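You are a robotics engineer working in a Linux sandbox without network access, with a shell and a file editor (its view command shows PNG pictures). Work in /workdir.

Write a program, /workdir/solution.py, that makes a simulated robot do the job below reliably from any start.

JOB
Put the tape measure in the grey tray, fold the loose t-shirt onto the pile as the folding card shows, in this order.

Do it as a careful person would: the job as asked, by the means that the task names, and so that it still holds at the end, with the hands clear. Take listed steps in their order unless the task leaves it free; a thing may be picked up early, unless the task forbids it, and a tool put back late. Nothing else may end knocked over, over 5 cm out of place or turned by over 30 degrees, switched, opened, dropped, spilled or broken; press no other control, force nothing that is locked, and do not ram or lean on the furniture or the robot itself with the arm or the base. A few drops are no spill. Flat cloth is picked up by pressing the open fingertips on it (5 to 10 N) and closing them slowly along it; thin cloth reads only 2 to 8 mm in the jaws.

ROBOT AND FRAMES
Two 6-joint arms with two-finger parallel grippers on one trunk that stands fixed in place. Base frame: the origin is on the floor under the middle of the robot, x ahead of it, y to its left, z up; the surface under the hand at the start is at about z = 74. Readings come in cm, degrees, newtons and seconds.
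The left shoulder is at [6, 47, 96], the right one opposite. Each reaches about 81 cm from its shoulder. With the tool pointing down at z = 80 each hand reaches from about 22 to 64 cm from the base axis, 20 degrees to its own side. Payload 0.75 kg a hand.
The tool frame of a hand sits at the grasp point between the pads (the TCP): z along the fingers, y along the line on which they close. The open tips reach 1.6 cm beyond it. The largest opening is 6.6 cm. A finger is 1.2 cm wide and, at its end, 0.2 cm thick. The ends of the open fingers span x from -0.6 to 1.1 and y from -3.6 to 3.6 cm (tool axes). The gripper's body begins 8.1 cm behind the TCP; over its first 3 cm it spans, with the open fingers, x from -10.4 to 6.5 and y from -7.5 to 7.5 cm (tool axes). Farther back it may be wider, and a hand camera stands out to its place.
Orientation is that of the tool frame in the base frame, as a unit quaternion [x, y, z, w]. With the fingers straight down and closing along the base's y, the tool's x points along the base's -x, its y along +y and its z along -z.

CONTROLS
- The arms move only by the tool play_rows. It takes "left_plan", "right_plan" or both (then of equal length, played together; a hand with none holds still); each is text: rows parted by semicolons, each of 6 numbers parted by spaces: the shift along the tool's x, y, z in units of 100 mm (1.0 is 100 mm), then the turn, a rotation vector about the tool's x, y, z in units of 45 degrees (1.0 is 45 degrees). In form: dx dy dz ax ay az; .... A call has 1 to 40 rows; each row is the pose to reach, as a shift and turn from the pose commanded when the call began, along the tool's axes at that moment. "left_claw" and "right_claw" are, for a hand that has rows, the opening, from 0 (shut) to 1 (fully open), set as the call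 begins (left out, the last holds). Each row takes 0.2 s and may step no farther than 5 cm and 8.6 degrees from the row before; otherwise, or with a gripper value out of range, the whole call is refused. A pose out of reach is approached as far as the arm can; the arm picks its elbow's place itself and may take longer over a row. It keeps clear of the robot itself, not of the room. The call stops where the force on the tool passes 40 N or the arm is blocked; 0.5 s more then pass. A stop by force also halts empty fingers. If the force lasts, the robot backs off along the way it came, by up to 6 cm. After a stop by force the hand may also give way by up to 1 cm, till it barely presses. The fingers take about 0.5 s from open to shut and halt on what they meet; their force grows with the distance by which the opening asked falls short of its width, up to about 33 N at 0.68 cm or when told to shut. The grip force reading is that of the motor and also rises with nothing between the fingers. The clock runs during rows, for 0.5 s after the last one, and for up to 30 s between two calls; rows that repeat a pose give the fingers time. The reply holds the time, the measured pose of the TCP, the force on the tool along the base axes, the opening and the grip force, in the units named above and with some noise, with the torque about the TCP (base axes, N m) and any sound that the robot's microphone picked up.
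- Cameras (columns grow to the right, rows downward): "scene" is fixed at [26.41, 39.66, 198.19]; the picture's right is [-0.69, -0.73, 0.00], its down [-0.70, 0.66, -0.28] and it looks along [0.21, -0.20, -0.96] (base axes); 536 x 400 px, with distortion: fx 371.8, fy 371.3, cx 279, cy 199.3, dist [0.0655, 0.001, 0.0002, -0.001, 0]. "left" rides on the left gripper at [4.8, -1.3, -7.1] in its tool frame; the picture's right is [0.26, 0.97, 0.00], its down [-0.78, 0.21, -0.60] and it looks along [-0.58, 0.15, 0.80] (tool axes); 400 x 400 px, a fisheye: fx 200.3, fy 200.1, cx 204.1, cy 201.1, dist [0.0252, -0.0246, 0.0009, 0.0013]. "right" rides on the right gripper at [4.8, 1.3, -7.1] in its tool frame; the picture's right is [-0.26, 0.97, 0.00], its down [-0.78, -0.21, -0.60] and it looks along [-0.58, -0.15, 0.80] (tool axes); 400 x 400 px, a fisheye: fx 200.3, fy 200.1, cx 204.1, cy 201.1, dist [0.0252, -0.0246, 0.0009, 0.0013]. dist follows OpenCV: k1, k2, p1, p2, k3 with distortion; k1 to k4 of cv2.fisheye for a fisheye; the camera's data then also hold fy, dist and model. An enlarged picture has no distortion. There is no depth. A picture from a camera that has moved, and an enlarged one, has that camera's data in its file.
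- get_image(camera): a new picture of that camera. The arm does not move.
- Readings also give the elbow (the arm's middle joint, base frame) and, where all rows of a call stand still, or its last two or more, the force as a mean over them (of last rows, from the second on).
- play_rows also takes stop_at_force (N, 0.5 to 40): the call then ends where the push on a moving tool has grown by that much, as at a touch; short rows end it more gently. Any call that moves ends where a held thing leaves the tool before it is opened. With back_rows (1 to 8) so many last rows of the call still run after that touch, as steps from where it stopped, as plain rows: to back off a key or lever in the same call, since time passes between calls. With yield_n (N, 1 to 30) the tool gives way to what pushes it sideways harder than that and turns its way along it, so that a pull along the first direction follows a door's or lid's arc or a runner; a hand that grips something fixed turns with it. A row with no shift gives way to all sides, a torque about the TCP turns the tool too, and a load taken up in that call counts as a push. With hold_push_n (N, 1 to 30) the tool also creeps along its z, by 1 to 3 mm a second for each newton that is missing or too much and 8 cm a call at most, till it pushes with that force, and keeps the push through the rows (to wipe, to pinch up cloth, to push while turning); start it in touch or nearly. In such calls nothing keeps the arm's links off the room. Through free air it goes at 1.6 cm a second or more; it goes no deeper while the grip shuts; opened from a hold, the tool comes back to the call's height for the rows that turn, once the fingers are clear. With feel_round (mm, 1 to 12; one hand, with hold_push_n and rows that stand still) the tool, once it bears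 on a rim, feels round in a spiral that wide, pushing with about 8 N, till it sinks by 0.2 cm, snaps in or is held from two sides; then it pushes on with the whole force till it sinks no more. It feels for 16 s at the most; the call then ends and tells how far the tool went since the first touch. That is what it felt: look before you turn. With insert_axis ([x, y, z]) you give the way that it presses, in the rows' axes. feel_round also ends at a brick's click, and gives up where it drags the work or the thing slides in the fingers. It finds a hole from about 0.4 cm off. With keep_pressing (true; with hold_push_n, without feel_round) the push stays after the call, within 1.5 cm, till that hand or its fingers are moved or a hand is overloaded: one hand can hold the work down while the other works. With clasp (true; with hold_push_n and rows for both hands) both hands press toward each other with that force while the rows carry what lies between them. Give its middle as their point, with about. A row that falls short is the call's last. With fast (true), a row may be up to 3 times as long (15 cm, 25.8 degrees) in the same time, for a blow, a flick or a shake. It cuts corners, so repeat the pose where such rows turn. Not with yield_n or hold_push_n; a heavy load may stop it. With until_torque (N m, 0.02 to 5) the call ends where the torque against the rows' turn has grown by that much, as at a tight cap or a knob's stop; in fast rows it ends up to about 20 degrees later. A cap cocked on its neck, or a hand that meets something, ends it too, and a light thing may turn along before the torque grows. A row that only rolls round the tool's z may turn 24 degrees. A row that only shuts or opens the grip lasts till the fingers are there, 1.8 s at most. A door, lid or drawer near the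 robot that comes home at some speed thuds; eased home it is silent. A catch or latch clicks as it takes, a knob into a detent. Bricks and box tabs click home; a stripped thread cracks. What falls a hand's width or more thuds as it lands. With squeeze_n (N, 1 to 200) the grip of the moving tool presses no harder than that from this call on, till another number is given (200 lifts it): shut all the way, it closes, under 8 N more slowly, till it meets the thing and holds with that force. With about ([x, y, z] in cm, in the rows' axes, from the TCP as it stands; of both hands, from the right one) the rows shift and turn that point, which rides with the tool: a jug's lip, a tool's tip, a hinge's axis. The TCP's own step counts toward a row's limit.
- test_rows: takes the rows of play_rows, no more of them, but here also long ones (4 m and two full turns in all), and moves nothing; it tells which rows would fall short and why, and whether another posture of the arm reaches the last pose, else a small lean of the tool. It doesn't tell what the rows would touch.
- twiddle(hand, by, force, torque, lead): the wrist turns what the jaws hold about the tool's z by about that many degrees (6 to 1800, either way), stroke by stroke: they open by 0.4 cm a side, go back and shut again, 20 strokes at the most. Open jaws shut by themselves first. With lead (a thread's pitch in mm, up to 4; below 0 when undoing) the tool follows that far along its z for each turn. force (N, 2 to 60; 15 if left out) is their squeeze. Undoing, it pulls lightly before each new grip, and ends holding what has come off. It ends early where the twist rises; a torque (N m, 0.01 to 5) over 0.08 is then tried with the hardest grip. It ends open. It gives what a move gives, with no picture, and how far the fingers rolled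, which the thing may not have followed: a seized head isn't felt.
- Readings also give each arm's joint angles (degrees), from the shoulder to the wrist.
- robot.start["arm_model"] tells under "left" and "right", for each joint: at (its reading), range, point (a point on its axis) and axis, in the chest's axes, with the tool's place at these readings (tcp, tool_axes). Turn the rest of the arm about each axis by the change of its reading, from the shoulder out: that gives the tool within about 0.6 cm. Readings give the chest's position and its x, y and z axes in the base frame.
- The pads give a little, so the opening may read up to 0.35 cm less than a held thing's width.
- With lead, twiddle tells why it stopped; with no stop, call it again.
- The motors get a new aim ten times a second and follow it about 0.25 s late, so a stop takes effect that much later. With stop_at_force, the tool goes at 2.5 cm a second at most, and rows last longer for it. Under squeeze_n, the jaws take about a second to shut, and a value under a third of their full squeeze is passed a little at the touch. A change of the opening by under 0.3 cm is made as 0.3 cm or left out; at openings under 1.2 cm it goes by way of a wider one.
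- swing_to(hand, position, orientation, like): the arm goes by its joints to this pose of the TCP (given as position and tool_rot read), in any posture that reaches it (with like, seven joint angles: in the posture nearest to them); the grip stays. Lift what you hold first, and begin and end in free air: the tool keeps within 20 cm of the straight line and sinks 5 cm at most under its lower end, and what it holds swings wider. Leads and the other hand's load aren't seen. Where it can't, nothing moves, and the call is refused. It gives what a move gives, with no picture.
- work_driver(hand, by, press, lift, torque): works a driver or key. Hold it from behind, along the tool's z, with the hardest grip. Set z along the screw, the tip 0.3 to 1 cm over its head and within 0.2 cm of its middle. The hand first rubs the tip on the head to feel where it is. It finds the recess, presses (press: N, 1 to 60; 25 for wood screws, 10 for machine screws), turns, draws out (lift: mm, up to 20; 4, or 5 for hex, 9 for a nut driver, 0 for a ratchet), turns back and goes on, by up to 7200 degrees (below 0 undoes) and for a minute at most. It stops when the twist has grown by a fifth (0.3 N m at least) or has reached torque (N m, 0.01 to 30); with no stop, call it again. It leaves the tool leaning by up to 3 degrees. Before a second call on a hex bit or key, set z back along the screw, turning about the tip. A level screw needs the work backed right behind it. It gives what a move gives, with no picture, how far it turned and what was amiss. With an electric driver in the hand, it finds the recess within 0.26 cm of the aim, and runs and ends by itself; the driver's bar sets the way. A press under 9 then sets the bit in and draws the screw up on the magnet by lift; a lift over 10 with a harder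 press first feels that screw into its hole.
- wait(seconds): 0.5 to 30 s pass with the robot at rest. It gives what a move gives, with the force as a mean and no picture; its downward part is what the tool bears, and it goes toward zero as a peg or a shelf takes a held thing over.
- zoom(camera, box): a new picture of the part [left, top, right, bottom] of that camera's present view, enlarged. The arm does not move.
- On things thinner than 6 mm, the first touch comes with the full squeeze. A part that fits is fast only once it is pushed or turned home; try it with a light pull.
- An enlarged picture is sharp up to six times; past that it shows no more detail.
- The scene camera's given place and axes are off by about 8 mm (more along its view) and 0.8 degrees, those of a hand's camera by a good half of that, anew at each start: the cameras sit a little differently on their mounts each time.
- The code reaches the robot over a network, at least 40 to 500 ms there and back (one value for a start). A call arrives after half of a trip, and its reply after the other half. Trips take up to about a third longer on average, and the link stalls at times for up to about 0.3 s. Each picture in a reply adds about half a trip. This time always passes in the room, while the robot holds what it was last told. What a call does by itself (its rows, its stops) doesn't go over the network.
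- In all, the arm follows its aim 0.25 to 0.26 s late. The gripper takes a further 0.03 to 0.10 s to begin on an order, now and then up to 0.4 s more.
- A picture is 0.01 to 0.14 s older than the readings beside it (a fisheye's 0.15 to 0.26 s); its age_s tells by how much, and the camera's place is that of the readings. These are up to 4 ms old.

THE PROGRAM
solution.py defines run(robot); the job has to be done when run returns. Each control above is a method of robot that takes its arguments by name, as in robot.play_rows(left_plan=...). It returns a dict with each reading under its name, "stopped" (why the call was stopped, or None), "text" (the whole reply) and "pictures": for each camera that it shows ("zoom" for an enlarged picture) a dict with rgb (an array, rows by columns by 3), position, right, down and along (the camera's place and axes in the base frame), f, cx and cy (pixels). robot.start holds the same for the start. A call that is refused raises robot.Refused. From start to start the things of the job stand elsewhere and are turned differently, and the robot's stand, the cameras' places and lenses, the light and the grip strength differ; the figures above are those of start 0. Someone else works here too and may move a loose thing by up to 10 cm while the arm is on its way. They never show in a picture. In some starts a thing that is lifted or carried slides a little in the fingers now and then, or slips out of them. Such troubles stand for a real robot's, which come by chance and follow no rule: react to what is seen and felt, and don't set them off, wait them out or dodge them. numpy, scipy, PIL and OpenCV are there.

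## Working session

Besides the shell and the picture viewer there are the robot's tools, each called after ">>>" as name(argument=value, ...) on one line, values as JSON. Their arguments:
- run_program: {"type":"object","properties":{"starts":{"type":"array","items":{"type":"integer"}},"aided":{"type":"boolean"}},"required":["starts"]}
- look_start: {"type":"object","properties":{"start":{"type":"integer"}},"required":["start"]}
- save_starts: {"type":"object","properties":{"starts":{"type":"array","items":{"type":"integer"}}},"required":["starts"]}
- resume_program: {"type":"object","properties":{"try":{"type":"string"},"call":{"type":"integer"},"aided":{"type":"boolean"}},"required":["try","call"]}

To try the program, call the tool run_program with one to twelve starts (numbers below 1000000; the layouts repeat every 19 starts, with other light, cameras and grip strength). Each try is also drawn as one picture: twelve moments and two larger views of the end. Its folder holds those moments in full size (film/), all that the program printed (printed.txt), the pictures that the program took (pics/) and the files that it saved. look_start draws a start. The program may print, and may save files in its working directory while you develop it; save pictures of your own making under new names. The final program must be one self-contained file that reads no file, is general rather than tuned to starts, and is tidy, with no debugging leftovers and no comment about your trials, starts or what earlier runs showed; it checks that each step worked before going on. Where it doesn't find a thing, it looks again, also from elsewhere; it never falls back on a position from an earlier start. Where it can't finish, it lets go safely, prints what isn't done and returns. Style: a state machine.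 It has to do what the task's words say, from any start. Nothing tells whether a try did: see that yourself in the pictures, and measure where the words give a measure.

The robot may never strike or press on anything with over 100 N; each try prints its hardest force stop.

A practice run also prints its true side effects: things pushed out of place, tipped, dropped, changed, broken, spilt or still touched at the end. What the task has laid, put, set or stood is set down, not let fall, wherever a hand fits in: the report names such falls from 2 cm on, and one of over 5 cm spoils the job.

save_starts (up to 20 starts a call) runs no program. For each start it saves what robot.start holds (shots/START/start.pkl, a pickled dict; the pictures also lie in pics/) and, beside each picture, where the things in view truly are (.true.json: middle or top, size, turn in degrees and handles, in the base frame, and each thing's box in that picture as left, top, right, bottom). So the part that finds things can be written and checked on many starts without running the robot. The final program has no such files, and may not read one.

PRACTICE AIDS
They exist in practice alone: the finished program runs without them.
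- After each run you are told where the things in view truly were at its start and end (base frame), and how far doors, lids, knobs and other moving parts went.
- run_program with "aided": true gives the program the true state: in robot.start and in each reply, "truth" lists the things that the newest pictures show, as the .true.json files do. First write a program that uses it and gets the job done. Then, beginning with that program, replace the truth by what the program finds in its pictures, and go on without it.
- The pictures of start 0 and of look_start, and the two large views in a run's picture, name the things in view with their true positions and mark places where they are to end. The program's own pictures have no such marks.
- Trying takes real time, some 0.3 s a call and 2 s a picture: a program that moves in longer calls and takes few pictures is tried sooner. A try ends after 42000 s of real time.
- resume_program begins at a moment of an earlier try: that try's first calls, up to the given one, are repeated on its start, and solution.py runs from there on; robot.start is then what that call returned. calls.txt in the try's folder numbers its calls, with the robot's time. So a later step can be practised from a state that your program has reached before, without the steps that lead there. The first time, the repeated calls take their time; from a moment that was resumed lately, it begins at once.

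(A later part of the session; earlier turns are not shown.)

```bash
cd /workdir && cat src/c_vision.py
```

```text
# ------------------------------------------------------------------ vision

def project(camera, points):
    """Pixel positions of points in a picture."""
    x, y, z = np.moveaxis((np.asarray(points, float) - camera["position"]) @ camera_axes(camera).T, -1, 0)
    k = camera.get("dist")
    if camera.get("model") == "fisheye":
        radius = np.hypot(x, y) + 1e-9
        angle = np.arctan2(radius, z)
        scale = angle * np.polyval([k[3], k[2], k[1], k[0], 1], angle ** 2) / radius
        u, v = x * scale, y * scale
    else:
        u, v = x / z, y / z
        if k is not None:
            r2 = u * u + v * v
            scale = np.polyval([k[4], k[1], k[0], 1], r2)
            u, v = (u * scale + 2 * k[2] * u * v + k[3] * (r2 + 2 * u * u),
                    v * scale + k[2] * (r2 + 2 * v * v) + 2 * k[3] * u * v)
    return np.stack([camera["cx"] + camera["f"] * u,
                     camera["cy"] + camera.get("fy", camera["f"]) * v], -1)


def remounted(camera, error):
    """The camera, shifted by error[:3] and turned by error[3:]."""
    rotation = Rotation.from_rotvec(error[3:], degrees=True)
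    axes = {axis: rotation.apply(camera[axis]) for axis in ("right", "down", "along")}
    return {**camera, **axes, "position": camera["position"] + error[:3]}


def camera_axes(camera):
    return np.array([camera[axis] for axis in ("right", "down", "along")], float)


def colours(rgb):
    """Blueness, yellowness and brightness of each pixel."""
    red, green, blue = np.moveaxis(cv2.GaussianBlur(rgb.astype(np.float32), (0, 0), 0.7), 2, 0)
    total = red + green + blue
    return ((blue - red) / (total + 30), (np.minimum(red, 1.3 * green) - blue) / (total + 30),
            total / 3)


def disc(radius):
    return cv2.getStructuringElement(cv2.MORPH_ELLIPSE, (2 * radius + 1,) * 2).astype(bool)


class Plan:
    """A picture laid out as seen from straight above, true for things at height z."""

    CORNER, SIZE, PER_CM = vec(14, -52), (72, 128), 4

    def __init__(self, picture, z):
        cells = np.stack(np.meshgrid(*(np.arange(n * self.PER_CM) for n in self.SIZE), indexing="ij"), -1)
        self.places = self.CORNER + cells / self.PER_CM
        points = np.dstack([self.places, np.full(cells.shape[:2], z)])
        pixels, rays = project(picture, points), points - picture["position"]
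        rows, columns = picture["rgb"].shape[:2]
        seen = ((pixels > 1) & (pixels < (columns - 2, rows - 2))).all(2)
        seen &= rays @ picture["along"] > 0.45 * np.linalg.norm(rays, axis=2)
        self.rgb = cv2.remap(picture["rgb"], pixels.astype(np.float32), None, cv2.INTER_LINEAR)
        blue, yellow, light = colours(self.rgb)
        table_light = np.percentile(light[seen], 70) if seen.any() else 0
        self.yellow = seen & (yellow > 0.17)
        self.cloth = ndimage.binary_opening(seen & (blue > 0.1), disc(1))
        self.grey = seen & (light < 0.62 * table_light) & ~self.cloth & ~self.yellow
        self.hidden = ~seen | ndimage.binary_opening(self.grey & (light < 0.4 * table_light), disc(3))

    def mask(self, polygon):
        corners = np.round((polygon - self.CORNER)[:, ::-1] * self.PER_CM).astype(np.int32)
        return cv2.fillPoly(np.zeros(self.cloth.shape, np.uint8), [corners], 1) > 0

    def patches(self, mask, least, most):
        """The filled connected parts of a mask with an area in that range, largest first."""
        labels, count = ndimage.label(ndimage.binary_fill_holes(mask))
        areas = np.bincount(labels.ravel())[1:] / self.PER_CM ** 2
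        return [labels == 1 + i for i in np.argsort(-areas) if least < areas[i] < most]

    def edge(self, patch, unknown=False):
        """The points of a patch's outline that are in plain view."""
        rim = ndimage.binary_dilation(patch) & ~ndimage.binary_erosion(patch)
        return self.places[rim & ~ndimage.binary_dilation(self.hidden | unknown, disc(3))][::3]

    def box(self, patch):
        """The smallest rectangle round a patch: frame (along its length), length, width."""
        centre, (a, b), angle = cv2.minAreaRect(self.places[patch].astype(np.float32))
        return Frame(centre, angle if a >= b else angle + 90), max(a, b), min(a, b)


def find_tape(picture):
    plan = Plan(picture, TABLE + TAPE_HEIGHT / 2)
    for patch in plan.patches(ndimage.binary_opening(plan.yellow, disc(1)), 7, 36):
        hull = cv2.convexHull(plan.places[patch].astype(np.float32))[:, 0]
        patch = ndimage.binary_opening(plan.mask(hull), disc(6))
        if patch.any():
            frame, length, width = plan.box(patch)
            if width > 0.72 * TAPE_WIDTH and length < 1.5 * TAPE_WIDTH:
                return frame.origin
    return None


def find_tray(picture):
    plan = Plan(picture, TABLE + TRAY_HEIGHT / 2)
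    for patch in plan.patches(ndimage.binary_closing(plan.grey, disc(1)), 70, 170):
        patch = ndimage.binary_opening(patch, disc(4))
        if patch.any():
            frame, length, width = plan.box(patch)
            if abs(vec(length, width) - TRAY_SIZE - 0.8).max() < 2.0:
                return frame
    return None


def shirt_edge(plan, shirt, within):
    """The edge points of cloth near the outline of the spread shirt."""
    points = plan.edge(sum(plan.patches(plan.cloth, 20, 3000), np.zeros(plan.cloth.shape)) > 0)
    return points[distance_to_outline(points, shirt.polygon(whole_shirt())) < within]


def find_spread_shirt(picture):
    """The frame of the spread shirt: at the middle of the hem, heading for the collar."""
    plan = Plan(picture, FLAT_CLOTH)
    cloth = sum(plan.patches(plan.cloth, 150, 3000), np.zeros(plan.cloth.shape)) > 0
    votes = np.where(cloth, 1, np.where(plan.hidden, 0, -1)).astype(np.float32)
    votes = np.pad(votes[::plan.PER_CM, ::plan.PER_CM], 32)
    best = None
    for heading in range(-180, 180, 10):
        frame = Frame(vec(32, 32, 0) - toward(heading) * SHIRT_LENGTH / 2, heading)
        corners = np.round(frame.polygon(whole_shirt())[:, ::-1]).astype(np.int32)
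        inside = cv2.fillPoly(np.zeros((65, 65), np.uint8), [corners], 1) > 0
        pattern = 2.0 * inside - ndimage.binary_dilation(inside, disc(3))
        scores = cv2.matchTemplate(votes, pattern.astype(np.float32), cv2.TM_CCORR)
        cell = np.unravel_index(scores.argmax(), scores.shape)
        if best is None or scores.max() > best[0]:
            best = scores.max(), Frame(frame.origin[:2] - 32 + cell + plan.CORNER, heading)
    points = shirt_edge(plan, best[1], 4)
    if len(points) < 200:
        return None
    frame, _, misfit = fit_outline(points, whole_shirt, best[1])
    return frame if misfit < 3.0 else None


def find_block(picture, level, least, most, leave_out=(), near=None):
    """A patch of cloth whose outline lies that high over the table: its frame and edge points."""
    plan = Plan(picture, TABLE + level)
    others = sum((plan.mask(polygon) for polygon in leave_out), np.zeros(plan.cloth.shape)) > 0
    others = ndimage.binary_dilation(others, disc(3))
    solid = ndimage.binary_opening(ndimage.binary_fill_holes(plan.cloth) & ~others, disc(3))
    patches = plan.patches(solid, least, most)
    if near is not None:
        patches.sort(key=lambda patch: np.linalg.norm(plan.places[patch].mean(0) - near[:2]))
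    if not patches:
        return None
    frame, length, width = plan.box(patches[0])
    points = plan.edge(patches[0], others)
    if len(points) < 0.55 * (length + width) * 2 * plan.PER_CM * 2 / 3:
        return None
    return fit_outline(points, rectangle, frame, (length, width))[0], points


class Cloth(Frame):
    """The shirt in one of its forms: where it lies, its outline shape(*sizes) and how high that runs."""

    def __init__(self, frame, shape, sizes, level, edge=None):
        super().__init__(frame.origin, frame.heading)
        self.shape, self.sizes, self.level, self.edge = shape, vec(*sizes), level, edge

    def outline(self):
        return self.polygon(self.shape(*self.sizes))

    def moved(self, frame):
        return Cloth(frame, self.shape, self.sizes, self.level)

    def found_in(self, picture, leave_out):
        """The shirt as the picture shows it, if it lies about here and has this form."""
        block = find_block(picture, self.level, 250, 2000, leave_out, self.outline().mean(0))
        if block is None:
            return None
        frame, sizes, misfit = fit_outline(block[1], self.shape, self, self.sizes)
        if misfit > 2.4 or (abs(sizes - self.sizes) > 4.5).any():
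            return None
        edge, polygon = frame.local(block[1]), np.array(self.shape(*sizes))
        notch = np.array([cv2.pointPolygonTest(polygon.astype(np.float32), tuple(point), True) > 1.8 for point in edge])
        return Cloth(frame, self.shape, sizes, self.level, completed(edge[~notch], polygon))


def find_side(picture, across, side, above):
    """How far aside of the frame across cloth above that height reaches, seen from behind."""
    aside, height = np.meshgrid(np.arange(4, 14, 0.1), np.arange(above, PILE_HEIGHT + 4, 0.1))
    points = across.origin + side * aside[..., None] * across.axes[1] + height[..., None] * UP
    view = cv2.remap(picture["rgb"], project(picture, points).astype(np.float32), None, cv2.INTER_LINEAR)
    cloth = ndimage.binary_opening(colours(view)[0] > 0.1, disc(2))
    return aside[cloth].max() if cloth.any() else np.nan


def area(x0, x1, y0, y1):
    """Points spread over a part of the table."""
    return np.array([(x, y, TABLE + 1) for x in np.linspace(x0, x1, 9) for y in np.linspace(y0, y1, 9)])


def around(point, reach):
    return area(point[0] - reach, point[0] + reach, point[1] - reach, point[1] + reach)


class Eye:
    """The cameras, and keeping the arms out of the scene camera's way."""

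    # Resting places, as (outward heading, distance) from each shoulder.
    RESTS = [(-50, 32), (0, 27), (25, 27), (50, 27), (75, 27), (20, 46), (35, 44)]

    def __init__(self, arms):
        self.arms = arms
        self.camera = arms.robot.start["pictures"]["scene"]
        self.place = np.array(self.camera["position"], float)
        self.latest = self.camera
        self.mount_error = {name: np.zeros(6) for name in ("scene",) + HANDS}

    def shot(self, hand):
        """A picture of a hand's camera and the arm's reading beside it."""
        return self.arms.call("get_image", camera=hand)["pictures"][hand], self.arms.reading(hand)

    def placed(self, name, picture, reading=None):
        """The picture with its camera's true place and axes."""
        error = self.mount_error[name]
        if name == "scene":
            return remounted(picture, error)
        (tip, tool, q), position = reading, np.asarray(picture["position"])
        shift, rotation = self.arms.error(name, q)
        place = tip + shift + rotation.apply(position - tip + tool.apply(error[:3]))
        rotation = rotation * Rotation.from_rotvec(tool.apply(error[3:]), degrees=True)
        return remounted(picture, np.r_[place - position, rotation.as_rotvec(degrees=True)])

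    def from_hand(self, hand):
        self.arms.stay([hand])
        return self.placed(hand, *self.shot(hand))

    def zoom(self, points):
        pixels = project(self.placed("scene", self.camera), points)
        size = self.camera["rgb"].shape[1::-1]
        box = np.clip([pixels.min(0) - 4, pixels.max(0) + 4], 0, size).astype(int)
        self.latest = self.arms.call("zoom", camera="scene", box=box.ravel().tolist())["pictures"]["zoom"]
        return self.placed("scene", self.latest)

    def rest(self, hand, points, choice):
        """The resting pose that hides least of the points (or the next best one)."""
        ranking = []
        for heading, distance in self.RESTS:
            heading *= SIDE[hand]
            pose = self.arms.shoulder[hand] + toward(heading) * distance, pointing(heading)
            q = self.arms.angles(hand, *pose)
            covered = np.clip(1 - self.arms.sight_gap(hand, q, self.place, points) / 3, 0, 2).sum()
            ranking.append((covered + abs(q - self.arms.joints(hand))[:3].sum() / 200, pose))
        return sorted(ranking, key=lambda entry: entry[0])[choice][1]

    def step_aside(self, points, hands=HANDS, choice=0):
        goals = {h: self.rest(h, points, choice) for h in hands}
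        goals = {h: pose for h, pose in goals.items() if np.linalg.norm(pose[0] - self.arms.tip(h)) > 3}
        if goals:
            self.arms.travel(goals)

    def from_above(self, hand, point, turned=0):
        """A picture of a hand's camera that looks down on a point ahead of the fingers."""
        shoulder = at(self.arms.shoulder[hand], TABLE + 32)
        heading = heading_of(point - shoulder) + turned
        reach = at(point, TABLE + 32) - toward(heading) * 17 - shoulder
        tip = shoulder + toward(heading_of(reach)) * np.clip(np.linalg.norm(reach), 22, 40)
        self.arms.travel({hand: (tip, pointing(heading, -24))}, opening=OPEN)
        return self.from_hand(hand)

    def views(self, points):
        """Pictures of the points, each from another place or with the arms elsewhere."""
        middle = points.mean(0)
        for choice, hand in enumerate(HANDS if middle[1] > -3 else HANDS[::-1]):
            self.step_aside(points, choice=choice)
            yield self.zoom(middle + (points - middle) * (1.1 + 0.4 * choice))
            yield self.from_above(hand, middle)

    def find(self, what, finder, points):
        """What finder makes of the first picture of the points that is good enough."""
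        for picture in self.views(points):
            found = finder(picture)
            if found is not None:
                return found
        raise GiveUp(f"{what} was not found")

    def calibrate(self, shirt, shots):
        """Fit the errors of the arms and the cameras so that all shots show one and the same shirt.

        A shot is (camera's name, picture, arm's reading). Returns the worst shot's misfit.
        """
        likely = np.r_[3, 3, 3, [0.8] * 6, [0.9, 0.4, 0.5, 3, 1.3, 3, 0.5, 0.5, 0.25, *[0.4] * 6] * 2]

        def adopt(x):
            self.mount_error["scene"] = x[3:9]
            for h, part in zip(HANDS, x[9:].reshape(2, -1)):
                self.arms.joint_error[h], self.arms.offset[h], self.mount_error[h] = np.split(part, [6, 9])
            return Frame(shirt.origin[:2] + x[:2], shirt.heading + x[2])

        def rays(shot, frame, within):
            picture = self.placed(*shot)
            points = shirt_edge(Plan(picture, FLAT_CLOTH), frame, within)
            offsets = np.c_[points, np.full(len(points), FLAT_CLOTH)] - picture["position"]
            offsets = offsets[-offsets[:, 2] > 0.4 * np.linalg.norm(offsets, axis=1)]
            return offsets[::1 + len(offsets) // 150] @ camera_axes(picture).T

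        def misses(x):
            outline, result = adopt(x).polygon(whole_shirt()), []
            for shot, own_rays in zip(shots, all_rays):
                picture = self.placed(*shot)
                place, ways = picture["position"], own_rays @ camera_axes(picture)
                points = place[:2] + ways[:, :2] / ways[:, 2:] * (FLAT_CLOTH - place[2])
                result.append(distance_to_outline(points, outline))
            return result

        x = np.zeros(len(likely))
        for within, scale in ((7, 2.0), (3, 0.7), (1.5, 0.25)):
            frame = adopt(x)
            all_rays = [rays(shot, frame, within) for shot in shots]
            x = least_squares(lambda x: np.r_[soften(np.concatenate(misses(x)), scale), x / likely],
                              x, x_scale=likely, max_nfev=8).x
        return max(np.median(miss) if len(miss) > 30 else np.inf for miss in misses(x))
```

```bash
cd /workdir && sed -n 1,380p src/d_job.py
```

```text
# --------------------------------------------------------------------- job

class Job:
    """The state machine: each state does one step and returns the next state."""

    # The hands' poses over the shirt's middle for calibrating: ahead, aside, heading, slope, roll.
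    VIEWS = [(-10, 12, 0, 0, 0), (-4, 14, -120, 0, 0), (-3, 12, -90, 45, -90), (-3, 12, -80, 45, 90)]
    # The right hand's places and headings for looking at the tape measure and the tray.
    SURVEYS = [((40, -22, 107), 0), ((38, -14, 104), 40), ((44, -30, 104), -15)]

    # The strip is narrower at the hem than at the shoulders, so that the hem stays hidden in the end.
    STRIP_WIDTHS = 13.3, 18.3
    STRIP_PLACE = Frame(vec(64.3, -0.5), 180)
    # Cloth that the near side's fold takes up, at the sleeve and at the hem.
    SLACK = {"left": 3.0, "right": 1.9}
    # On the way over, the cuff is turned and drawn toward the collar by so much, to make the sleeve lie flat.
    TWIST, PULL = {"left": -65, "right": 0}, {"left": 1.0, "right": 0.0}
    # The hem is drawn wider by so much a side, and laid so far short of the neck.
    HEM_SPREAD, HEM_SHORT = 1.3, 1.0
    # The hem's way over: share of the way, height, and the hands' slope and roll.
    HEM_WAY = [(0.13, 7.5, 48, 25), (0.3, 13, 56, 55), (0.5, 16, 60, 90),
               (0.72, 15, 62, 120), (0.92, 11, 64, 152), (1, 7.5, 64, 172), (1, 4.2, 64, 178)]
    # The hands take the packet's fold so far inside its corners, and lean apart by so much.
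    PACKET_INSET, LEAN = 3.5, 28
    # The fold's way down onto the pile: how far it is still ahead and up, as shares of the packet's length.
    DESCENT = [(1, 1.13), (0.97, 0.98), (0.65, 0.83), (0.35, 0.58), (0.14, 0.28), (0.07, 0.17)]
    # The packet is laid so far beyond its place, and pulled back in these stages.
    BEYOND = 3.0, 1.3, 0.0

    def __init__(self, robot):
        self.arms = Arms(robot)
        self.eye = Eye(self.arms)
        self.tries = Counter()
        self.undone = {"tape": "the tape measure is not in the tray",
                       "shirt": "the t-shirt does not lie neatly folded on the pile"}
        self.tape = self.tray = None
        self.pile = self.home = None  # where the pile is, and where it belongs
        self.shirt = self.expected = None  # the shirt as last seen, and as the last step should have left it
        self.aim = self.grip_aside = self.approach = None  # for laying the packet on the pile

    def run(self):
        state = self.calibrate
        while state is not None:
            try:
                state = self.enter(state)
            except (GiveUp, self.arms.robot.Refused) as reason:
                print(f"Stopped in {state.__name__}: {reason}")
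                state = None if self.tries["set_down"] > 1 else self.set_down
        print("Not done: " + "; ".join(self.undone.values()) if self.undone else "Done.")

    def enter(self, state):
        self.tries[state.__name__] += 1
        if self.tries[state.__name__] > 6 and state != self.inspect_shirt:
            raise GiveUp("it keeps failing")
        return state()

    # ---- handling cloth

    def holding(self, hands=HANDS, least=0.07):
        return all(least < self.arms.opening(h) < 2.0 for h in hands)

    def hover(self, poses, opening, clearance=0.8):
        """Bring the open hands down from above to just short of their poses."""
        arms = self.arms
        arms.travel({h: (tip + UP * 7, tool) for h, (tip, tool) in poses.items()}, opening=opening)
        for height, step in ((clearance + 1.5, 3.0), (clearance, 1.0)):
            arms.play({h: [(tip + UP * height, tool)] for h, (tip, tool) in poses.items()}, step=step)

    def press(self, hands, **push):
        """Press the fingertips down; a jolt may end that early, so it is tried twice."""
        return self.arms.stay(hands, 6, **push) or self.arms.stay(hands, 6, **push)

    def astride(self, hand, edge, inward, opening, bite, tilt, roll=90, lean=0):
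        """A pose with one fingertip bite inside the cloth's edge and the other outside, lower by tilt."""
        tip = edge + toward(inward) * (bite - opening / 2) + UP * np.sin(np.radians(tilt)) * opening / 2
        return self.arms.level(hand, tip, inward, tilt, roll, lean)

    def pinch(self, poses, openings, least):
        """Press the open fingertips on the cloth and close them along it; a hand that gets too little tries again."""
        arms = self.arms
        for attempt in range(3):
            self.hover(poses, [openings[h] for h in poses])
            push = dict(hold_push_n=7, insert_axis=arms.downward(poses))
            if self.press(poses, **push):
                self.note("pressed")
                arms.stay(poses, opening=0, **push) or arms.stay(poses, opening=0)
            self.note("closed")
            poses = {h: pose for h, pose in poses.items() if not self.holding([h], least)}
            if not poses:
                return True
            arms.stay(poses, opening=[openings[h] for h in poses])
            arms.shift({h: UP * 8 for h in poses}, step=3.0)
        return False

    def scoop(self, edges, headings, rolls, slope=45, opening=3.0, depth=3.0):
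        """Slide one finger of each hand so deep under an edge, along its heading, and close."""
        arms, starts, ends = self.arms, {}, {}
        for h, edge in edges.items():
            tool = pointing(headings[h], slope, rolls[h])
            finger = tool.apply([0, opening / 2 + 0.1, 0])
            middle = edge + finger * np.sign(finger[2])
            ends[h], tool = arms.reaching(h, middle + toward(headings[h]) * depth, tool)
            starts[h] = middle - toward(headings[h]) * 1.8, tool
        self.hover(starts, opening, 0.4)
        return (self.press(edges, hold_push_n=5)
                and arms.play({h: [(at(end, arms.tip(h)[2]), arms.rotation(h))] for h, end in ends.items()},
                              step=1.0, hold_push_n=5)
                and arms.stay(edges, opening=0) and self.holding())

    def let_go(self, outward, opening=1.8, distance=4.5, rise=2.0):
        """Open a little, draw the fingers out along those headings and lift the hands."""
        arms = self.arms
        arms.stay(outward, opening=opening)
        arms.move({h: [(arms.tip(h) + toward(heading) * distance + UP * height, arms.rotation(h))
                       for height in (rise, 9)] for h, heading in outward.items()}, step=3.0)

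    def put_back(self, poses, state):
        """Take what the hands hold back to where they gripped it, and let it go."""
        self.arms.move({h: [(tip + UP * 0.8, tool)] for h, (tip, tool) in poses.items()}, step=2.0)
        self.arms.stay(poses, opening=4.0)
        self.arms.shift({h: UP * 8 for h in poses}, step=3.0)
        return state

    def slide(self, start, goal, spots, height, push, opening=5.0, detour=0.0):
        """Press on spots of a thing that lies in the frame start and slide it to goal; returns where it got."""
        arms, pivot = self.arms, np.mean(list(spots.values()), 0)
        swing = wrap(goal.heading - start.heading)
        shares = np.linspace(0, 1, 4 + int(abs(swing) / 10))
        frames = []
        for u in shares:
            middle = start.point(*pivot) * (1 - u) + goal.point(*pivot) * u + detour * np.sin(np.pi * u)
            heading = start.heading + swing * u
            frames.append(Frame(middle - Frame(UP, heading).point(*pivot), heading))
        ways = {}
        for h, spot in spots.items():
            reaches = np.array([frame.point(*spot) - arms.shoulder[h] for frame in frames])
            strain = np.clip(np.linalg.norm(reaches[:, :2], axis=1) - 56, 0.01, None)
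            across = heading_of(reaches.T) + 90 - swing * shares
            closing = np.average(across, weights=strain) + swing * shares
            ways[h] = [arms.level(h, frame.point(*spot, height), c) for frame, c in zip(frames, closing)]
        self.hover({h: way[0] for h, way in ways.items()}, opening)
        if self.press(spots, hold_push_n=push):
            arms.play({h: [(at(tip, arms.tip(h)[2]), tool) for tip, tool in way[1:]] for h, way in ways.items()},
                      step=1.7, swing=6, hold_push_n=push)
        self.note("slid")
        reached = min(frames, key=lambda frame: sum(np.linalg.norm(frame.point(*spot) - at(arms.tip(h), TABLE))
                                                    for h, spot in spots.items()))
        arms.shift({h: UP * 8 for h in spots}, step=3.0)
        return reached

    def rolling(self, tips, headings, slope, motion):
        """For each hand, the roll to grip with and the sense that turns the cloth over toward motion."""
        senses = {h: np.sign(toward(headings[h]) @ toward(motion + 90)) for h in HANDS}
        return {h: self.arms.first_roll(h, tips[h], headings[h], slope, senses[h]) for h in HANDS}, senses

    def carry(self, ways, step=3.0, exactly=False):
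        """Take both hands through their poses; a second move makes up for the joints' lag."""
        arms = self.arms
        ways = {h: arms.unwound(h, [arms.reaching(h, *pose) for pose in ways[h]]) for h in HANDS}
        if not arms.play(ways, step=step, swing=12, fast=True):
            gaps = sum(np.linalg.norm([tip - arms.tip(h) for tip, _ in ways[h]], axis=1) for h in HANDS)
            if not arms.play({h: way[gaps.argmin():] for h, way in ways.items()}, step=2.0):
                raise GiveUp("the hands are held up")
        if exactly:
            arms.play({h: way[-1:] for h, way in ways.items()}, step=1.5)

    def pile_outline(self):
        return self.pile.polygon(rectangle(PILE_LENGTH + 2, PILE_WIDTH + 1.5))

    # ---- getting ready

    def calibrate(self):
        """Look at the spread shirt with every camera, to learn how cameras and arms are off."""
        self.see_spread_shirt()
        shots = [("scene", self.eye.latest, None)]
        middle = self.shirt.point(SHIRT_LENGTH / 2, 0, 14)
        for ahead, aside, heading, slope, roll in self.VIEWS:
            self.arms.travel({h: (middle + vec(ahead, side * aside, 0), pointing(side * heading, slope, side * roll))
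                              for h, side in SIDE.items()})
            self.arms.stay(HANDS)
            shots += [(h, *self.eye.shot(h)) for h in HANDS]
        misfit = self.eye.calibrate(self.shirt, shots)
        self.note("calibrated", misfit)
        return self.take_tape if misfit < 0.45 else self.calibrate

    # ---- the tape measure

    def see_tape_and_tray(self):
        tape = tray = None
        for tip, heading in self.SURVEYS:
            self.arms.travel({"right": (vec(*tip), pointing(heading))}, opening=OPEN)
            picture = self.eye.from_hand("right")
            tape, tray = find_tape(picture) if tape is None else tape, tray or find_tray(picture)
            if tape is not None and tray:
                break
        corner = area(22, 66, -46, 2)
        self.tape = self.eye.find("the tape measure", find_tape, corner) if tape is None else tape
        self.tray = tray or self.eye.find("the tray", find_tray, corner)

    def tape_is_in_tray(self):
        self.see_tape_and_tray()
        return (abs(self.tray.local(self.tape)) < (vec(*TRAY_SIZE) - TAPE_WIDTH) / 2 + 0.4).all()

    def take_tape(self):
        arms = self.arms
        if self.tape_is_in_tray():
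            del self.undone["tape"]
            return self.spread_face_down
        tool = pointing(wrap(2 * (heading_of(self.tray.origin - self.tape) - 40)) / 2 + 40)
        self.hover({"right": arms.reaching("right", self.tape + UP * 2, tool)}, OPEN)
        near = find_tape(self.eye.from_hand("right"))
        self.note("near", near, self.tape)
        if near is None or np.linalg.norm(near - self.tape) > 1.5:
            return self.back_off(self.take_tape)
        arms.move({"right": [(near + UP * 0.6, tool)]}, step=0.8, stop_at_force=12)
        if arms.tip("right")[2] > TABLE + 1.5:
            return self.back_off(self.take_tape)
        arms.stay(["right"], opening=0)
        if not self.has_tape():
            return self.back_off(self.take_tape)
        return self.put_tape

    def has_tape(self):
        return abs(self.arms.opening("right") - TAPE_WIDTH) < 0.6

    def back_off(self, state):
        self.arms.stay(["right"], opening=OPEN)
        self.arms.shift({"right": UP * 9})
        return state

    def put_tape(self):
        """Carry the tape just above the tray's rim and set it down inside."""
        arms = self.arms
        grip, tool = arms.tip("right"), arms.rotation("right")
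        heading = heading_of(tool.apply([-1, 0, 0]))
        turned = pointing(heading + wrap(2 * (self.tray.heading + 90 - heading)) / 2)
        carry, floor = grip[2] + TRAY_HEIGHT + 1.3, grip[2] + TRAY_FLOOR
        arms.move({"right": [(at(grip, carry), tool)]}, step=1.5)
        arms.move({"right": [(at(grip, carry), tool), (at(self.tray.origin, carry), turned)]}, step=2.5)
        self.note("carried")
        if not self.has_tape():
            return self.back_off(self.take_tape)
        arms.move({"right": [(at(self.tray.origin, carry - 0.9), turned)]}, step=1.0)
        arms.move({"right": [(at(self.tray.origin, floor), turned)]}, step=0.8, stop_at_force=10)
        self.note("lowered", floor)
        if arms.tip("right")[2] > floor + 1.0 and self.has_tape():
            arms.move({"right": [(at(self.tray.origin, carry), turned), (at(grip, carry), tool)]}, step=2.5)
            arms.move({"right": [(grip, tool)]}, step=1.0)
        arms.stay(["right"], opening=TAPE_WIDTH + 1.0)
        arms.shift({"right": UP * 9})
        return self.take_tape

    # ---- the shirt

    def see_spread_shirt(self):
        def finder(picture):
            shirt = find_spread_shirt(picture)
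            pile = shirt and find_block(picture, PILE_LEVEL, 300, 700, [shirt.polygon(whole_shirt())])
            return pile and (Cloth(shirt, whole_shirt, (), 0.3), Frame(pile[0].origin, wrap(4 * pile[0].heading) / 4))

        self.shirt, self.pile = self.eye.find("the shirt or the pile", finder, area(22, 74, -18, 62))

    def see_shirt(self, guess):
        (x0, y0), (x1, y1) = guess.outline().min(0) - 4, guess.outline().max(0) + 4
        self.shirt = self.eye.find("the shirt, lying as it should,",
                                   lambda picture: guess.found_in(picture, [self.pile_outline()]), area(x0, x1, y0, y1))
        self.note("seen", self.shirt.origin, self.shirt.heading, self.shirt.sizes)

    def inspect_shirt(self):
        """See whether the last step has worked; the shirt's form and place decide the next one."""
        try:
            self.see_shirt(self.expected)
        except GiveUp:
            self.see_shirt(self.shirt)
        shirt = self.shirt
        if shirt.shape is whole_shirt:
            return self.spread_face_down
        if shirt.shape is one_side_in:
            return self.fold_near_side
        if shirt.shape is strip:
            placed = shirt.is_near(self.STRIP_PLACE, 1.8 + 0.3 * self.tries["swing_strip"], 12)
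            return self.fold_hem if placed else self.swing_strip
        placed = shirt.is_near(self.packet_place(), 1.8 + 0.3 * self.tries["shift_packet"], 10)
        return self.fetch_pile if placed else self.shift_packet

    def tray_edge(self):
        return self.tray.polygon(rectangle(*TRAY_SIZE))[:, 1].max()

    def lane(self):
        """Where the shirt's middle goes when it lies crosswise between the tray and the pile."""
        pile = self.pile.polygon(rectangle(PILE_LENGTH, PILE_WIDTH))[:, 1].min()
        return min(max(6.6, self.tray_edge() + 28), pile - 25)

    def packet_place(self):
        return Frame(vec(34, max(self.tray_edge() + 13, -7.5)), 180)

    def spread_face_down(self):
        """Lift the shirt by the line of its first side fold and lay it crosswise, face down with that side in."""
        arms = self.arms
        self.see_spread_shirt()
        shirt, at_hem, at_top = self.shirt, self.STRIP_WIDTHS[0] / 2 + 2.3, self.STRIP_WIDTHS[1] / 2 - 0.1
        poses = {"left": arms.level("left", shirt.point(shoulder_line(at_top) - 1.8, at_top), shirt.heading + 90),
                 "right": self.astride("right", shirt.point(0, at_hem), shirt.heading + 8, OPEN, 5.5, 5, -90)}
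        if not self.pinch(poses, {"left": 4.0, "right": OPEN}, 0.205):
            return self.put_back(poses, self.spread_face_down)
        self.note("pinched")
        left, right = arms.tip("left"), arms.tip("right")
        arms.shift({"left": UP * 4, "right": UP * 7 + toward(shirt.heading) * 5}, step=3.0)
        if not self.holding():
            return self.put_back(poses, self.spread_face_down)
        span, y = np.linalg.norm(left - right), self.lane()

        def carry(*stations, step):
            self.carry({h: [(at(place + toward(heading) * SIDE[h] * span / 2, TABLE + height),
                             pointing(heading) if h == "left" else pointing(heading, slope, -90))
                            for place, height, heading, slope in stations] for h in HANDS}, step)

        carry(((left + right) / 2 + vec(-3, -4, 0), 17, shirt.heading + 6, 20), (vec(38, y + 4, 0), 33, 40, 30),
              (vec(28, y, 0), 39, 78, 35), (vec(20.5, y, 0), 39, 90, 35), step=4.5)
        carry(*[(vec(x, y, 0), height, 90, 35) for x, height in
                ((21, 31), (31, 29.5), (41, 22), (55, 10), (59, 4.5), (63, 2.5))], step=3.2)
        self.note("laid")
        self.let_go({"left": 60, "right": -90}, 2.0, 3.0, 3.0)
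        self.expected = Cloth(Frame(vec(58, y - 21.5), 92), one_side_in, vec(*self.STRIP_WIDTHS) / 2, 0.6)
        return self.inspect_shirt

    def fold_near_side(self):
        """Fold the other side in, by its cuff and its corner of the hem."""
        shirt = self.expected = self.shirt

        def corner(outward):
            reach = shirt.edge @ outward
            return shirt.edge[reach > reach.max() - 0.3].mean(0)

        opening, slants = 4.5, {"left": 0, "right": 40}
        headings = {"left": shirt.heading - 158, "right": shirt.heading}
        edges = {"left": shirt.point(*corner((0.25, 0.97)) + (1.5, -2.4)),
                 "right": shirt.point(*corner((-0.7, 0.7)) + (0, -0.4))}
        rolls, senses = self.rolling(edges, headings, 40, shirt.heading - 90)
        poses = {h: self.astride(h, edges[h], headings[h] - slants[h], opening, bite, tilt, rolls[h])
                 for h, bite, tilt in (("left", 2.4, 2), ("right", 3.0, 4))}
        if not self.pinch(poses, dict.fromkeys(HANDS, opening), 0.15):
            return self.put_back(poses, self.inspect_shirt)
        grips, inward = {h: shirt.local(poses[h][0]) for h in HANDS}, {"left": 0.5, "right": 3.0}
        self.note("pinched", grips)
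        self.carry({h: [(shirt.point(*grips[h] - (0, inward[h] * share), height),
                         pointing(headings[h], slope, rolls[h] + senses[h] * slants[h]))
                        for share, height, slope in ((0.35, 3.5, 15), (1, 5, 40))] for h in HANDS}, step=2.0)
        if not self.holding():
            return self.put_back(poses, self.inspect_shirt)
        ways = {h: [] for h in HANDS}
        for h, (s, t) in grips.items():
            width, beyond = (np.interp(s, (0, SHIRT_LENGTH), ends) for ends in (self.STRIP_WIDTHS, shirt.sizes))
            crease = np.clip(width - beyond, width / 2 - 1.2, width / 2 + 1.2) + self.SLACK[h]
            radius = t - crease
            for u in np.arange(2, 9) / 8:
                height = max(0.75 * radius * np.sin(np.pi * u), 5.0 - 2.6 * u)
                reach = min(crease + radius * np.cos(np.pi * u), t - inward[h])
                roll = rolls[h] + senses[h] * (slants[h] + (172 - slants[h]) * u)
                ways[h].append((shirt.point(s + u * self.PULL[h], reach, height),
                                pointing(headings[h] + u * self.TWIST[h], 40, roll)))
        self.carry(ways)
        self.note("folded")
        self.let_go({h: headings[h] + self.TWIST[h] + 180 for h in HANDS})
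        self.expected = Cloth(shirt, strip, (*self.STRIP_WIDTHS, SHIRT_LENGTH - 1.5), 1.1)
        return self.inspect_shirt

    def swing_strip(self):
        """Turn the strip so that it lies between the hands with the collar nearest."""
        spots, detour = {"left": (29, -4.5), "right": (10, 3.5)}, vec(0, self.lane() - 3.6, 0)
        if self.shirt.is_near(self.STRIP_PLACE, 10, 45):
            detour *= 0
        self.expected = self.shirt.moved(self.slide(self.shirt, self.STRIP_PLACE, spots, 0.8, 4, detour=detour))
        return self.inspect_shirt

    def fold_hem(self):
        """Take the hem by its corners and fold it up to the collar."""
        arms = self.arms
        shirt = self.expected = self.shirt
```

```bash
cd /workdir && sed -n 376,580p src/d_job.py; cat src/e_run.py; cat dev/build.sh; cat dev/v_25.py; cat dev/hooks.py
```

```text
    def fold_hem(self):
        """Take the hem by its corners and fold it up to the collar."""
        arms = self.arms
        shirt = self.expected = self.shirt
        edges = {h: shirt.point(3.5, -SIDE[h] * crossing(shirt.edge, (3.5, 0), -90 * SIDE[h])) for h in HANDS}
        headings = {h: shirt.heading - 180 - 70 * SIDE[h] for h in HANDS}
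        rolls, senses = self.rolling(edges, headings, 45, shirt.heading)
        gripped = self.scoop(edges, headings, rolls)
        self.note("scooped")
        grips = {h: shirt.local(arms.tip(h)) + (0, -SIDE[h] * self.HEM_SPREAD) for h in HANDS}
        if gripped:
            arms.move({h: [(shirt.point(*grips[h], 4), arms.rotation(h))] for h in HANDS}, step=2.0)
        if not (gripped and self.holding()):
            arms.move({h: [(shirt.point(*grips[h], 2), arms.rotation(h))] for h in HANDS}, step=2.0)
            self.let_go({h: headings[h] + 180 for h in HANDS}, 3.0)
            return self.inspect_shirt
        length, ways = shirt.sizes[2], {h: [] for h in HANDS}
        for h, (s, t) in grips.items():
            way = length - self.HEM_SHORT - 2 * s
            for share, height, slope, roll in self.HEM_WAY:
                heading = headings[h] - SIDE[h] * 40 * share
                ways[h].append((shirt.point(s + way * share, t, height),
                                pointing(heading, slope, rolls[h] + senses[h] * roll)))
        self.carry(ways, exactly=True)
        self.note("folded")
        self.let_go({h: shirt.heading - 110 * SIDE[h] for h in HANDS})
        self.expected = Cloth(Frame(shirt.point(length - 10.4, 0), shirt.heading), packet, (20.5, 18.0), 1.6)
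        return self.inspect_shirt

    def shift_packet(self):
        """Slide the folded shirt aside, to make room for the pile."""
        reached = self.slide(self.shirt, self.packet_place(), {"right": (-4, 0)}, 1.2, 5, OPEN)
        self.expected = self.shirt.moved(reached)
        return self.inspect_shirt

    # ---- the pile

    def see_pile(self, level, leave_out=()):
        """Look for the pile near where it was left, first from above."""
        def finder(picture):
            return find_block(picture, level, 300, 900, leave_out, near)

        near = self.pile.origin
        frame, points = finder(self.eye.from_above("left", near)) or self.eye.find("the pile", finder, around(near, 19))
        heading = self.pile.heading + wrap(4 * (frame.heading - self.pile.heading)) / 4
        self.pile = fit_outline(points, packet, Frame(frame.origin, heading), (21.5, 19))[0]
        self.note("pile", self.pile.origin, self.pile.heading)

    def fetch_pile(self):
        """Slide the pile next to the folded shirt, where both hands reach it."""
        beside = self.shirt.polygon(packet(21.5, 19.5))
        self.see_pile(PILE_LEVEL, [beside])
        self.home = self.home or self.pile
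        goal = Frame(vec(41.5, beside[:, 1].max() + 13.5), -17)
        if self.pile.is_near(goal, 1.6 + 0.2 * self.tries["fetch_pile"], 5 + self.tries["fetch_pile"]):
            return self.lift_packet
        self.undone["pile"] = "the pile is not back in its place"
        self.pile = self.slide(self.pile, goal, {"left": (1, 0)}, PILE_HEIGHT, 9, OPEN)
        return self.fetch_pile

    def carry_packet(self, stations, step, exactly=False):
        """Take the packet's fold through stations: (frame, s, height, the hands' slope)."""
        self.carry({h: [self.arms.level(h, frame.point(s, -SIDE[h] * self.grip_aside, height), frame.heading,
                                        slope, -90 * SIDE[h], -self.LEAN)
                        for frame, s, height, slope in stations] for h in HANDS}, step, exactly)

    def lift_packet(self):
        """Take the folded shirt by its fold; hanging from there, it can be laid down the other way up."""
        self.see_shirt(self.shirt)
        shirt = self.expected = self.shirt
        sides = [crossing(shirt.edge, (3 - shirt.sizes[0] / 2, 0), heading) for heading in (90, -90)]
        middle, self.grip_aside = (sides[0] - sides[1]) / 2, np.mean(sides) - self.PACKET_INSET
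        end = -np.mean([crossing(shirt.edge, (0, middle + side * self.grip_aside), 180) for side in (-1, 1)])
        fold, opening, tilt = Frame(shirt.point(end, middle), shirt.heading), 5.0, 12
        poses = {h: self.astride(h, fold.point(0, -SIDE[h] * self.grip_aside), fold.heading, opening, 3.2, tilt,
                                 -90 * SIDE[h], -self.LEAN) for h in HANDS}
        if not self.pinch(poses, dict.fromkeys(HANDS, opening), 0.25):
            return self.put_back(poses, self.inspect_shirt)
        self.note("pinched", end, self.grip_aside)
        self.carry_packet([(fold, 2.5, 4, tilt), (fold, 5, 8, tilt / 3)], 2.6)
        if not self.holding():
            return self.put_back(poses, self.inspect_shirt)
        self.approach = [(fold, 9, 16, 0), (fold, 10, PILE_HEIGHT + shirt.sizes[0] + 3.5, 0)]
        self.aim = Frame(self.pile.point(1.7 - shirt.sizes[0] / 2, 0), self.pile.heading + 180)
        return self.lay_packet

    def station(self, ahead, up, beyond=BEYOND[0], heading=None):
        """The fold's station on its way down onto the pile."""
        length = self.shirt.sizes[0]
        return (Frame(self.aim.origin, self.aim.heading if heading is None else heading),
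                -beyond - (length - 0.6) * ahead, PILE_HEIGHT + 2.2 + (length - 1.7) * up, -26 * max(1 - up, 0))

    def lay_packet(self):
        """Draw the hanging shirt onto the pile, collar first, but keep its fold clear of the pile."""
        first, *others = (self.station(*shares) for shares in self.DESCENT)
        self.carry_packet(self.approach + [first], 4.0, exactly=True)
        self.note("over")
        self.carry_packet(others, 3.5, exactly=True)
        self.note("laid")
        return self.align_packet

    def see_sides(self, beyond):
        """How far the laid shirt reaches to the left and the right: with its shoulders, and with any part."""
        pictures = {h: self.eye.placed(h, *self.eye.shot(h)) for h in HANDS}
        across = Frame(self.pile.point(8 + beyond, 0), self.pile.heading)
        sides = [vec(*(find_side(pictures[h], across, SIDE[h], above) for h in HANDS))
                 for above in (PILE_HEIGHT + 0.6, -2)]
        self.note("shoulders", np.ravel(sides))
        return sides

    def align_packet(self):
        """Pull the shirt into its place, steering its shoulders to the middle; if a flap hangs down, lay it anew."""
        square = self.pile.heading + 180
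        shoulders, widest = self.see_sides(self.BEYOND[0])
        lies_on_pile = np.isfinite(shoulders).all()
        for begin, end in zip(self.BEYOND, self.BEYOND[1:]):
            askew = np.degrees(np.nan_to_num(shoulders[0] - shoulders[1]) / 2 / (self.shirt.sizes[0] - 2))
            headings = self.aim.heading, np.clip(self.aim.heading - 1.2 * askew, square - 8, square + 8)
            stations = [self.station(*self.DESCENT[-1], begin + (end - begin) * u, np.interp(u, (0, 0.6), headings))
                        for u in (0.3, 0.65, 1)]
            self.carry_packet(stations, 0.6, exactly=True)
            self.aim = Frame(self.aim.origin, headings[1])
            self.note("steered", headings[1] - square)
            shoulders, widest = self.see_sides(end)
        flaps = widest > np.maximum(shoulders + 0.5, PILE_WIDTH / 2 + 1.3)
        if flaps.any() and self.holding() and self.tries["lay_packet"] < 3:
            self.approach = [self.station(*shares, 0) for shares in self.DESCENT[-2:0:-1]]
            self.aim = Frame(self.aim.origin, np.clip(self.aim.heading + flaps @ (-5, 5), square - 8, square + 8))
            return self.lay_packet
        self.carry_packet([self.station(0, 0, 0)], 1.5)
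        self.note("lowered")
        self.let_go(dict.fromkeys(HANDS, self.aim.heading), 3.0, 3.0, 1.8)
        return self.check_stack if lies_on_pile else self.inspect_shirt

    def check_stack(self):
        """Look down on the pile: nothing of the shirt may reach far over its edges."""
        self.eye.step_aside(around(self.pile.origin, 12), ["right"])
        for turned in (20, -10):
            picture = self.eye.from_above("left", self.pile.origin, turned)
            block = find_block(picture, PILE_HEIGHT + 1.2, 300, 900, near=self.pile.origin)
            if block is not None:
                beyond = abs(self.pile.local(block[1]) - (PILE_OFFSET, 0)) - vec(PILE_LENGTH, PILE_WIDTH) / 2
                self.note("beyond", beyond.max(0))
                if (beyond < (3.0, 2.0)).all():
                    del self.undone["shirt"]
                    break
        return self.return_pile

    def return_pile(self):
        self.see_pile(STACK_LEVEL)
        way, swing = self.pile.local(self.home.origin), wrap(self.home.heading - self.pile.heading)
        if np.linalg.norm(way) < 1.6 + 0.3 * self.tries["return_pile"] and abs(swing) < 15:
            self.undone.pop("pile", None)
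            return self.finish
        self.push_pile(way, swing)
        return self.return_pile

    def push_pile(self, way, swing):
        """Push the pile by the foot of one side, with open fingers, as far along way as that side allows."""
        arms, start = self.arms, self.pile
        slant = heading_of(way) - swing / 2
        normal = 90 * round(slant / 90)
        depth, breadth = np.roll(vec(PILE_LENGTH, PILE_WIDTH) / 2, round(normal / 90))
        slant, length = np.clip(slant - normal, -28, 28), max(np.linalg.norm(way), abs(swing) / 8)
        offset = -(PILE_DRAG ** 2 * np.radians(swing) / length / np.cos(np.radians(slant))
                   + depth * np.tan(np.radians(slant)))
        spot = Frame(vec(PILE_OFFSET, 0), normal).point(-depth - 0.8, np.clip(offset, 5 - breadth, breadth - 5))
        way = toward(start.heading + normal + slant + swing / 2) * length

        def pose(share, back=0.0, height=1.2):
            frame = Frame(start.origin + way * share, start.heading + swing * share)
            tip = frame.point(*spot[:2], height) - toward(frame.heading + normal) * back
            tool = pointing(frame.heading + normal, 15, roll)
            return arms.reaching("left", tip, tool, tool.apply([0, 1, 0]))

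        roll = 0
        if abs(arms.angles("left", *pose(0.5))[5]) > 130:
            roll = 180

        self.hover({"left": pose(0, 3.2)}, OPEN, 0.0)
        arms.play({"left": [pose(share) for share in np.linspace(0, 1, 5)]}, step=1.7)
        self.note("pushed")
        arms.play({"left": [pose(1, 3), pose(1, 4, 12)]}, step=3.0)
        self.pile = Frame(start.origin + way, start.heading + swing)

    # ---- ending

    def finish(self):
        """Check that the tape measure is still in the tray, and take the hands clear of everything."""
        if not self.tape_is_in_tray():
            self.undone["tape"] = "the tape measure is not in the tray"
        self.eye.step_aside(area(22, 74, -40, 62))

    def set_down(self):
        """The job cannot go on: lower what the hands hold, let go, and see to the pile."""
        arms = self.arms
        hands = [h for h in HANDS if arms.shut[h]]
        for _ in range(3):
            if hands and max(arms.tip(h)[2] for h in hands) > TABLE + 2.5:
                arms.move({h: [(at(arms.tip(h), TABLE + 1.5), arms.rotation(h))] for h in hands},
                          step=1.0, stop_at_force=12)
        arms.stay(HANDS, opening=OPEN)
        arms.shift({h: UP * max(TABLE + 20 - arms.tip(h)[2], 0) for h in HANDS})
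        return self.return_pile if "pile" in self.undone and not self.tries["return_pile"] else None

def run(robot):
    Job(robot).run()
#!/bin/bash
# build.sh [extra files...] : without arguments the final program
cd /workdir
if [ $# = 0 ]; then cat src/a_base.py src/b_arms.py src/c_vision.py src/d_job.py src/e_run.py | grep -v '^ *self\.note(' > solution.py
else cat src/a_base.py src/b_arms.py src/c_vision.py src/d_job.py dev/hooks.py "$@" > solution.py; fi
class J(DevJob):
    def see_sides(self, beyond):
        sides = super().see_sides(beyond)
        T = self.arms.truth or []; P = sorted([t for t in T if t['name'] == 'folded blue t-shirt'], key=lambda t: -t['centre'][2]); S = [t for t in T if t['name'] == 'blue t-shirt']
        if P and S: log('  true pile', self.pile.local(P[0]['centre']), short(wrap(P[0]['yaw'] + 90 - self.pile.heading)), 'neck', self.pile.local(S[0]['neck']), 'hem', self.pile.local(np.array(S[0]['own_corners'])[:2])[:, 1])
        return sides
def make(robot): return J(robot)

# ---- development hooks
import os, pickle, time, traceback
np.set_printoptions(precision=1, suppress=True, linewidth=200)
START = int(os.getcwd().split('start')[-1].split('_')[0])
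LOG = open('log.txt', 'a')
def log(*a): print(*a, file=LOG, flush=True)
def short(x):
    if isinstance(x, dict): return '{' + ' '.join(f'{k[0]}:{short(v)}' for k, v in x.items()) + '}'
    if isinstance(x, (float, np.floating)): return f'{x:.1f}'
    return str(x)
class DevArms(Arms):
    n = 0; truth = None
    def call(self, name, **k):
        r = super().call(name, **k); self.n += 1
        if name in ('zoom', 'get_image'): self.truth = r.get('truth')
        extra = [l for l in r['text'].split('\n') if l and not l.startswith(('left_', 'right_', 'clock', 'chest', 'left joints', 'right joints', 'head pan', 'stops so far'))] if name in ('play_rows', 'swing_to') else []
        if r.get('stopped') or extra or name == 'swing_to': log(f'  ! #{self.n} {name}', (r.get("stopped") or ' | '.join(extra))[:150], *([f"{h[0]} {self.tip(h)} F{np.round(r[h + '_contact_force']).astype(int)} w{self.opening(h)}" for h in HANDS] if r.get('stopped') else []))
        return r
class DevEye(Eye):
    k = 0; tag = ''
    def zoom(self, points):
        p = super().zoom(points); self.k += 1; name = f'v{self.k:02d}_{self.tag}'
        cv2.imwrite(name + '.png', p['rgb'][:, :, ::-1])
        pickle.dump(dict(pic=p, truth=self.arms.truth, tips={h: self.arms.tip(h) for h in HANDS}, rots={h: self.arms.rotation(h).as_quat() for h in HANDS}, error=self.mount_error['scene']), open(name + '.pkl', 'wb'))
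        return p
    def shot(self, hand):
        p, reading = super().shot(hand)
        if self.tag in ('align_packet', 'check_stack', 'fetch_pile', 'return_pile'):
            self.k += 1; pickle.dump(dict(pic=self.placed(hand, p, reading), truth=self.arms.truth, pile=(self.job.pile.origin, self.job.pile.heading)), open(f'h{self.k:02d}_{self.tag}_{hand}.pkl' if self.tag != 'check_stack' else 'v99_stacked.pkl', 'wb'))
        return p, reading
def enc(x):
    if isinstance(x, Cloth): return dict(C=(x.origin, x.heading, x.shape.__name__, x.sizes, x.level, x.edge))
    if isinstance(x, Frame): return dict(F=(x.origin, x.heading))
    return type(x)(map(enc, x)) if isinstance(x, (list, tuple)) else x
def dec(x):
    if isinstance(x, dict) and 'F' in x: return Frame(*x['F'])
    if isinstance(x, dict) and 'C' in x: o, h, f, *r = x['C']; return Cloth(Frame(o, h), globals()[f], *r)
    return type(x)(map(dec, x)) if isinstance(x, (list, tuple)) else x
class DevJob(Job):
    SNAP = (); RESUME = RESUME_AT = None; name = ''
    def __init__(self, robot):
        S = self.RESUME and pickle.load(open(self.RESUME, 'rb'))
        if S:
            class R:
                Refused = robot.Refused; start = {**S['start'], **S['state'], **{k: v for k, v in robot.start.items() if k != 'pictures'}}
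                def __getattr__(s, k, r=robot): return getattr(r, k)
            robot = R()
        self.first = robot.start
        super().__init__(robot); self.arms = DevArms(robot); self.eye = DevEye(self.arms); self.t0 = time.time(); self.eye.job = self
        if S:
            self.arms.joint_error, self.arms.offset, self.eye.mount_error, self.arms.n, self.arms.shut = S['joint_error'], S['offset'], S['mount_error'], S['n'], S['shut']
            for k, v in S['job'].items(): setattr(self, k, dec(v))
            self.calibrate = getattr(self, self.RESUME_AT or S['name'])
    def enter(self, state):
        self.name = state.__name__
        if self.name != 'inspect_shirt':
            self.eye.tag = self.name
            log(f'== {self.name} #{self.arms.n} t={self.arms.state["clock"]} real={time.time() - self.t0:.0f}')
        a, e = self.arms, self.eye
        job = {k: enc(v) for k, v in vars(self).items() if k not in ('arms', 'eye', 'first', 't0', 'calibrate')}
        pickle.dump(dict(name=self.name, job=job, shut=a.shut, joint_error=a.joint_error, offset=a.offset, mount_error=e.mount_error, start=self.first, state={k: v for k, v in a.state.items() if k != 'pictures'}, n=a.n), open(f's{a.n:03d}_{self.name}.pkl', 'wb'))
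        try: nxt = super().enter(state)
        except (GiveUp, self.arms.robot.Refused) as reason: log('  GIVE UP', reason); raise
        if self.name == 'calibrate': log('  joints', short(self.arms.joint_error))
        return nxt
    def true(self, name):
        T = [t for t in self.arms.truth or [] if t['name'] == name]
        return ' '.join(' '.join(f'{k}={v}' for k, v in t.items() if k in ('centre', 'yaw', 'corners', 'top_z', 'neck', 'lies_open') and not (k == 'yaw' and 'tape' in name)) for t in T).replace(', ', ',')
    def see_tape_and_tray(self):
        super().see_tape_and_tray(); log('  tape', self.tape[:2], self.true('tape measure'), 'tray', self.tray.origin[:2], round(self.tray.heading), self.true('grey tray'))
    def see_spread_shirt(self):
        super().see_spread_shirt(); log('  shirt', self.shirt.origin[:2], short(self.shirt.heading), 'pile', self.pile.origin[:2], self.true('folded blue t-shirt'), 'lane', self.tray and short(self.lane()))
    def note(self, tag, *args):
        a = self.arms
        if tag == 'seen': return log('  seen', *map(short, args), '|', self.true('blue t-shirt'))
        if tag in ('shoulders', 'beyond'): return log(' ', tag, np.array(args[0], float))
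        if tag == 'pile': return log('  pile', *map(short, args), '|', self.true('folded blue t-shirt'), '|', self.true('blue t-shirt') if self.name == 'return_pile' else '')
        log(f'  #{a.n} {tag}', *map(short, args), *[f"| {h[0]} {a.tip(h)} F{np.round(a.state[h + '_contact_force']).astype(int)} w{a.opening(h)}" for h in HANDS])
        if (tag not in ('near', 'calibrated', 'carried', 'lowered', 'pressed', 'slack')) if self.SNAP == 'all' else (self.name, tag) in self.SNAP:
            self.eye.tag = self.name + '-' + tag; m = (a.tip('left') + a.tip('right')) / 2; r = 12 + np.linalg.norm(a.tip('left') - a.tip('right')) / 2
            self.eye.zoom(np.vstack([around(m, r), around(m, r * .7) + UP * (m[2] - TABLE + 3)])); self.eye.tag = self.name
def run(robot):
    job = make(robot)
    try: job.run()
    except Exception: log(traceback.format_exc()[-900:])
    log('end', job.undone, job.arms.state['clock'], round(time.time() - job.t0))
```

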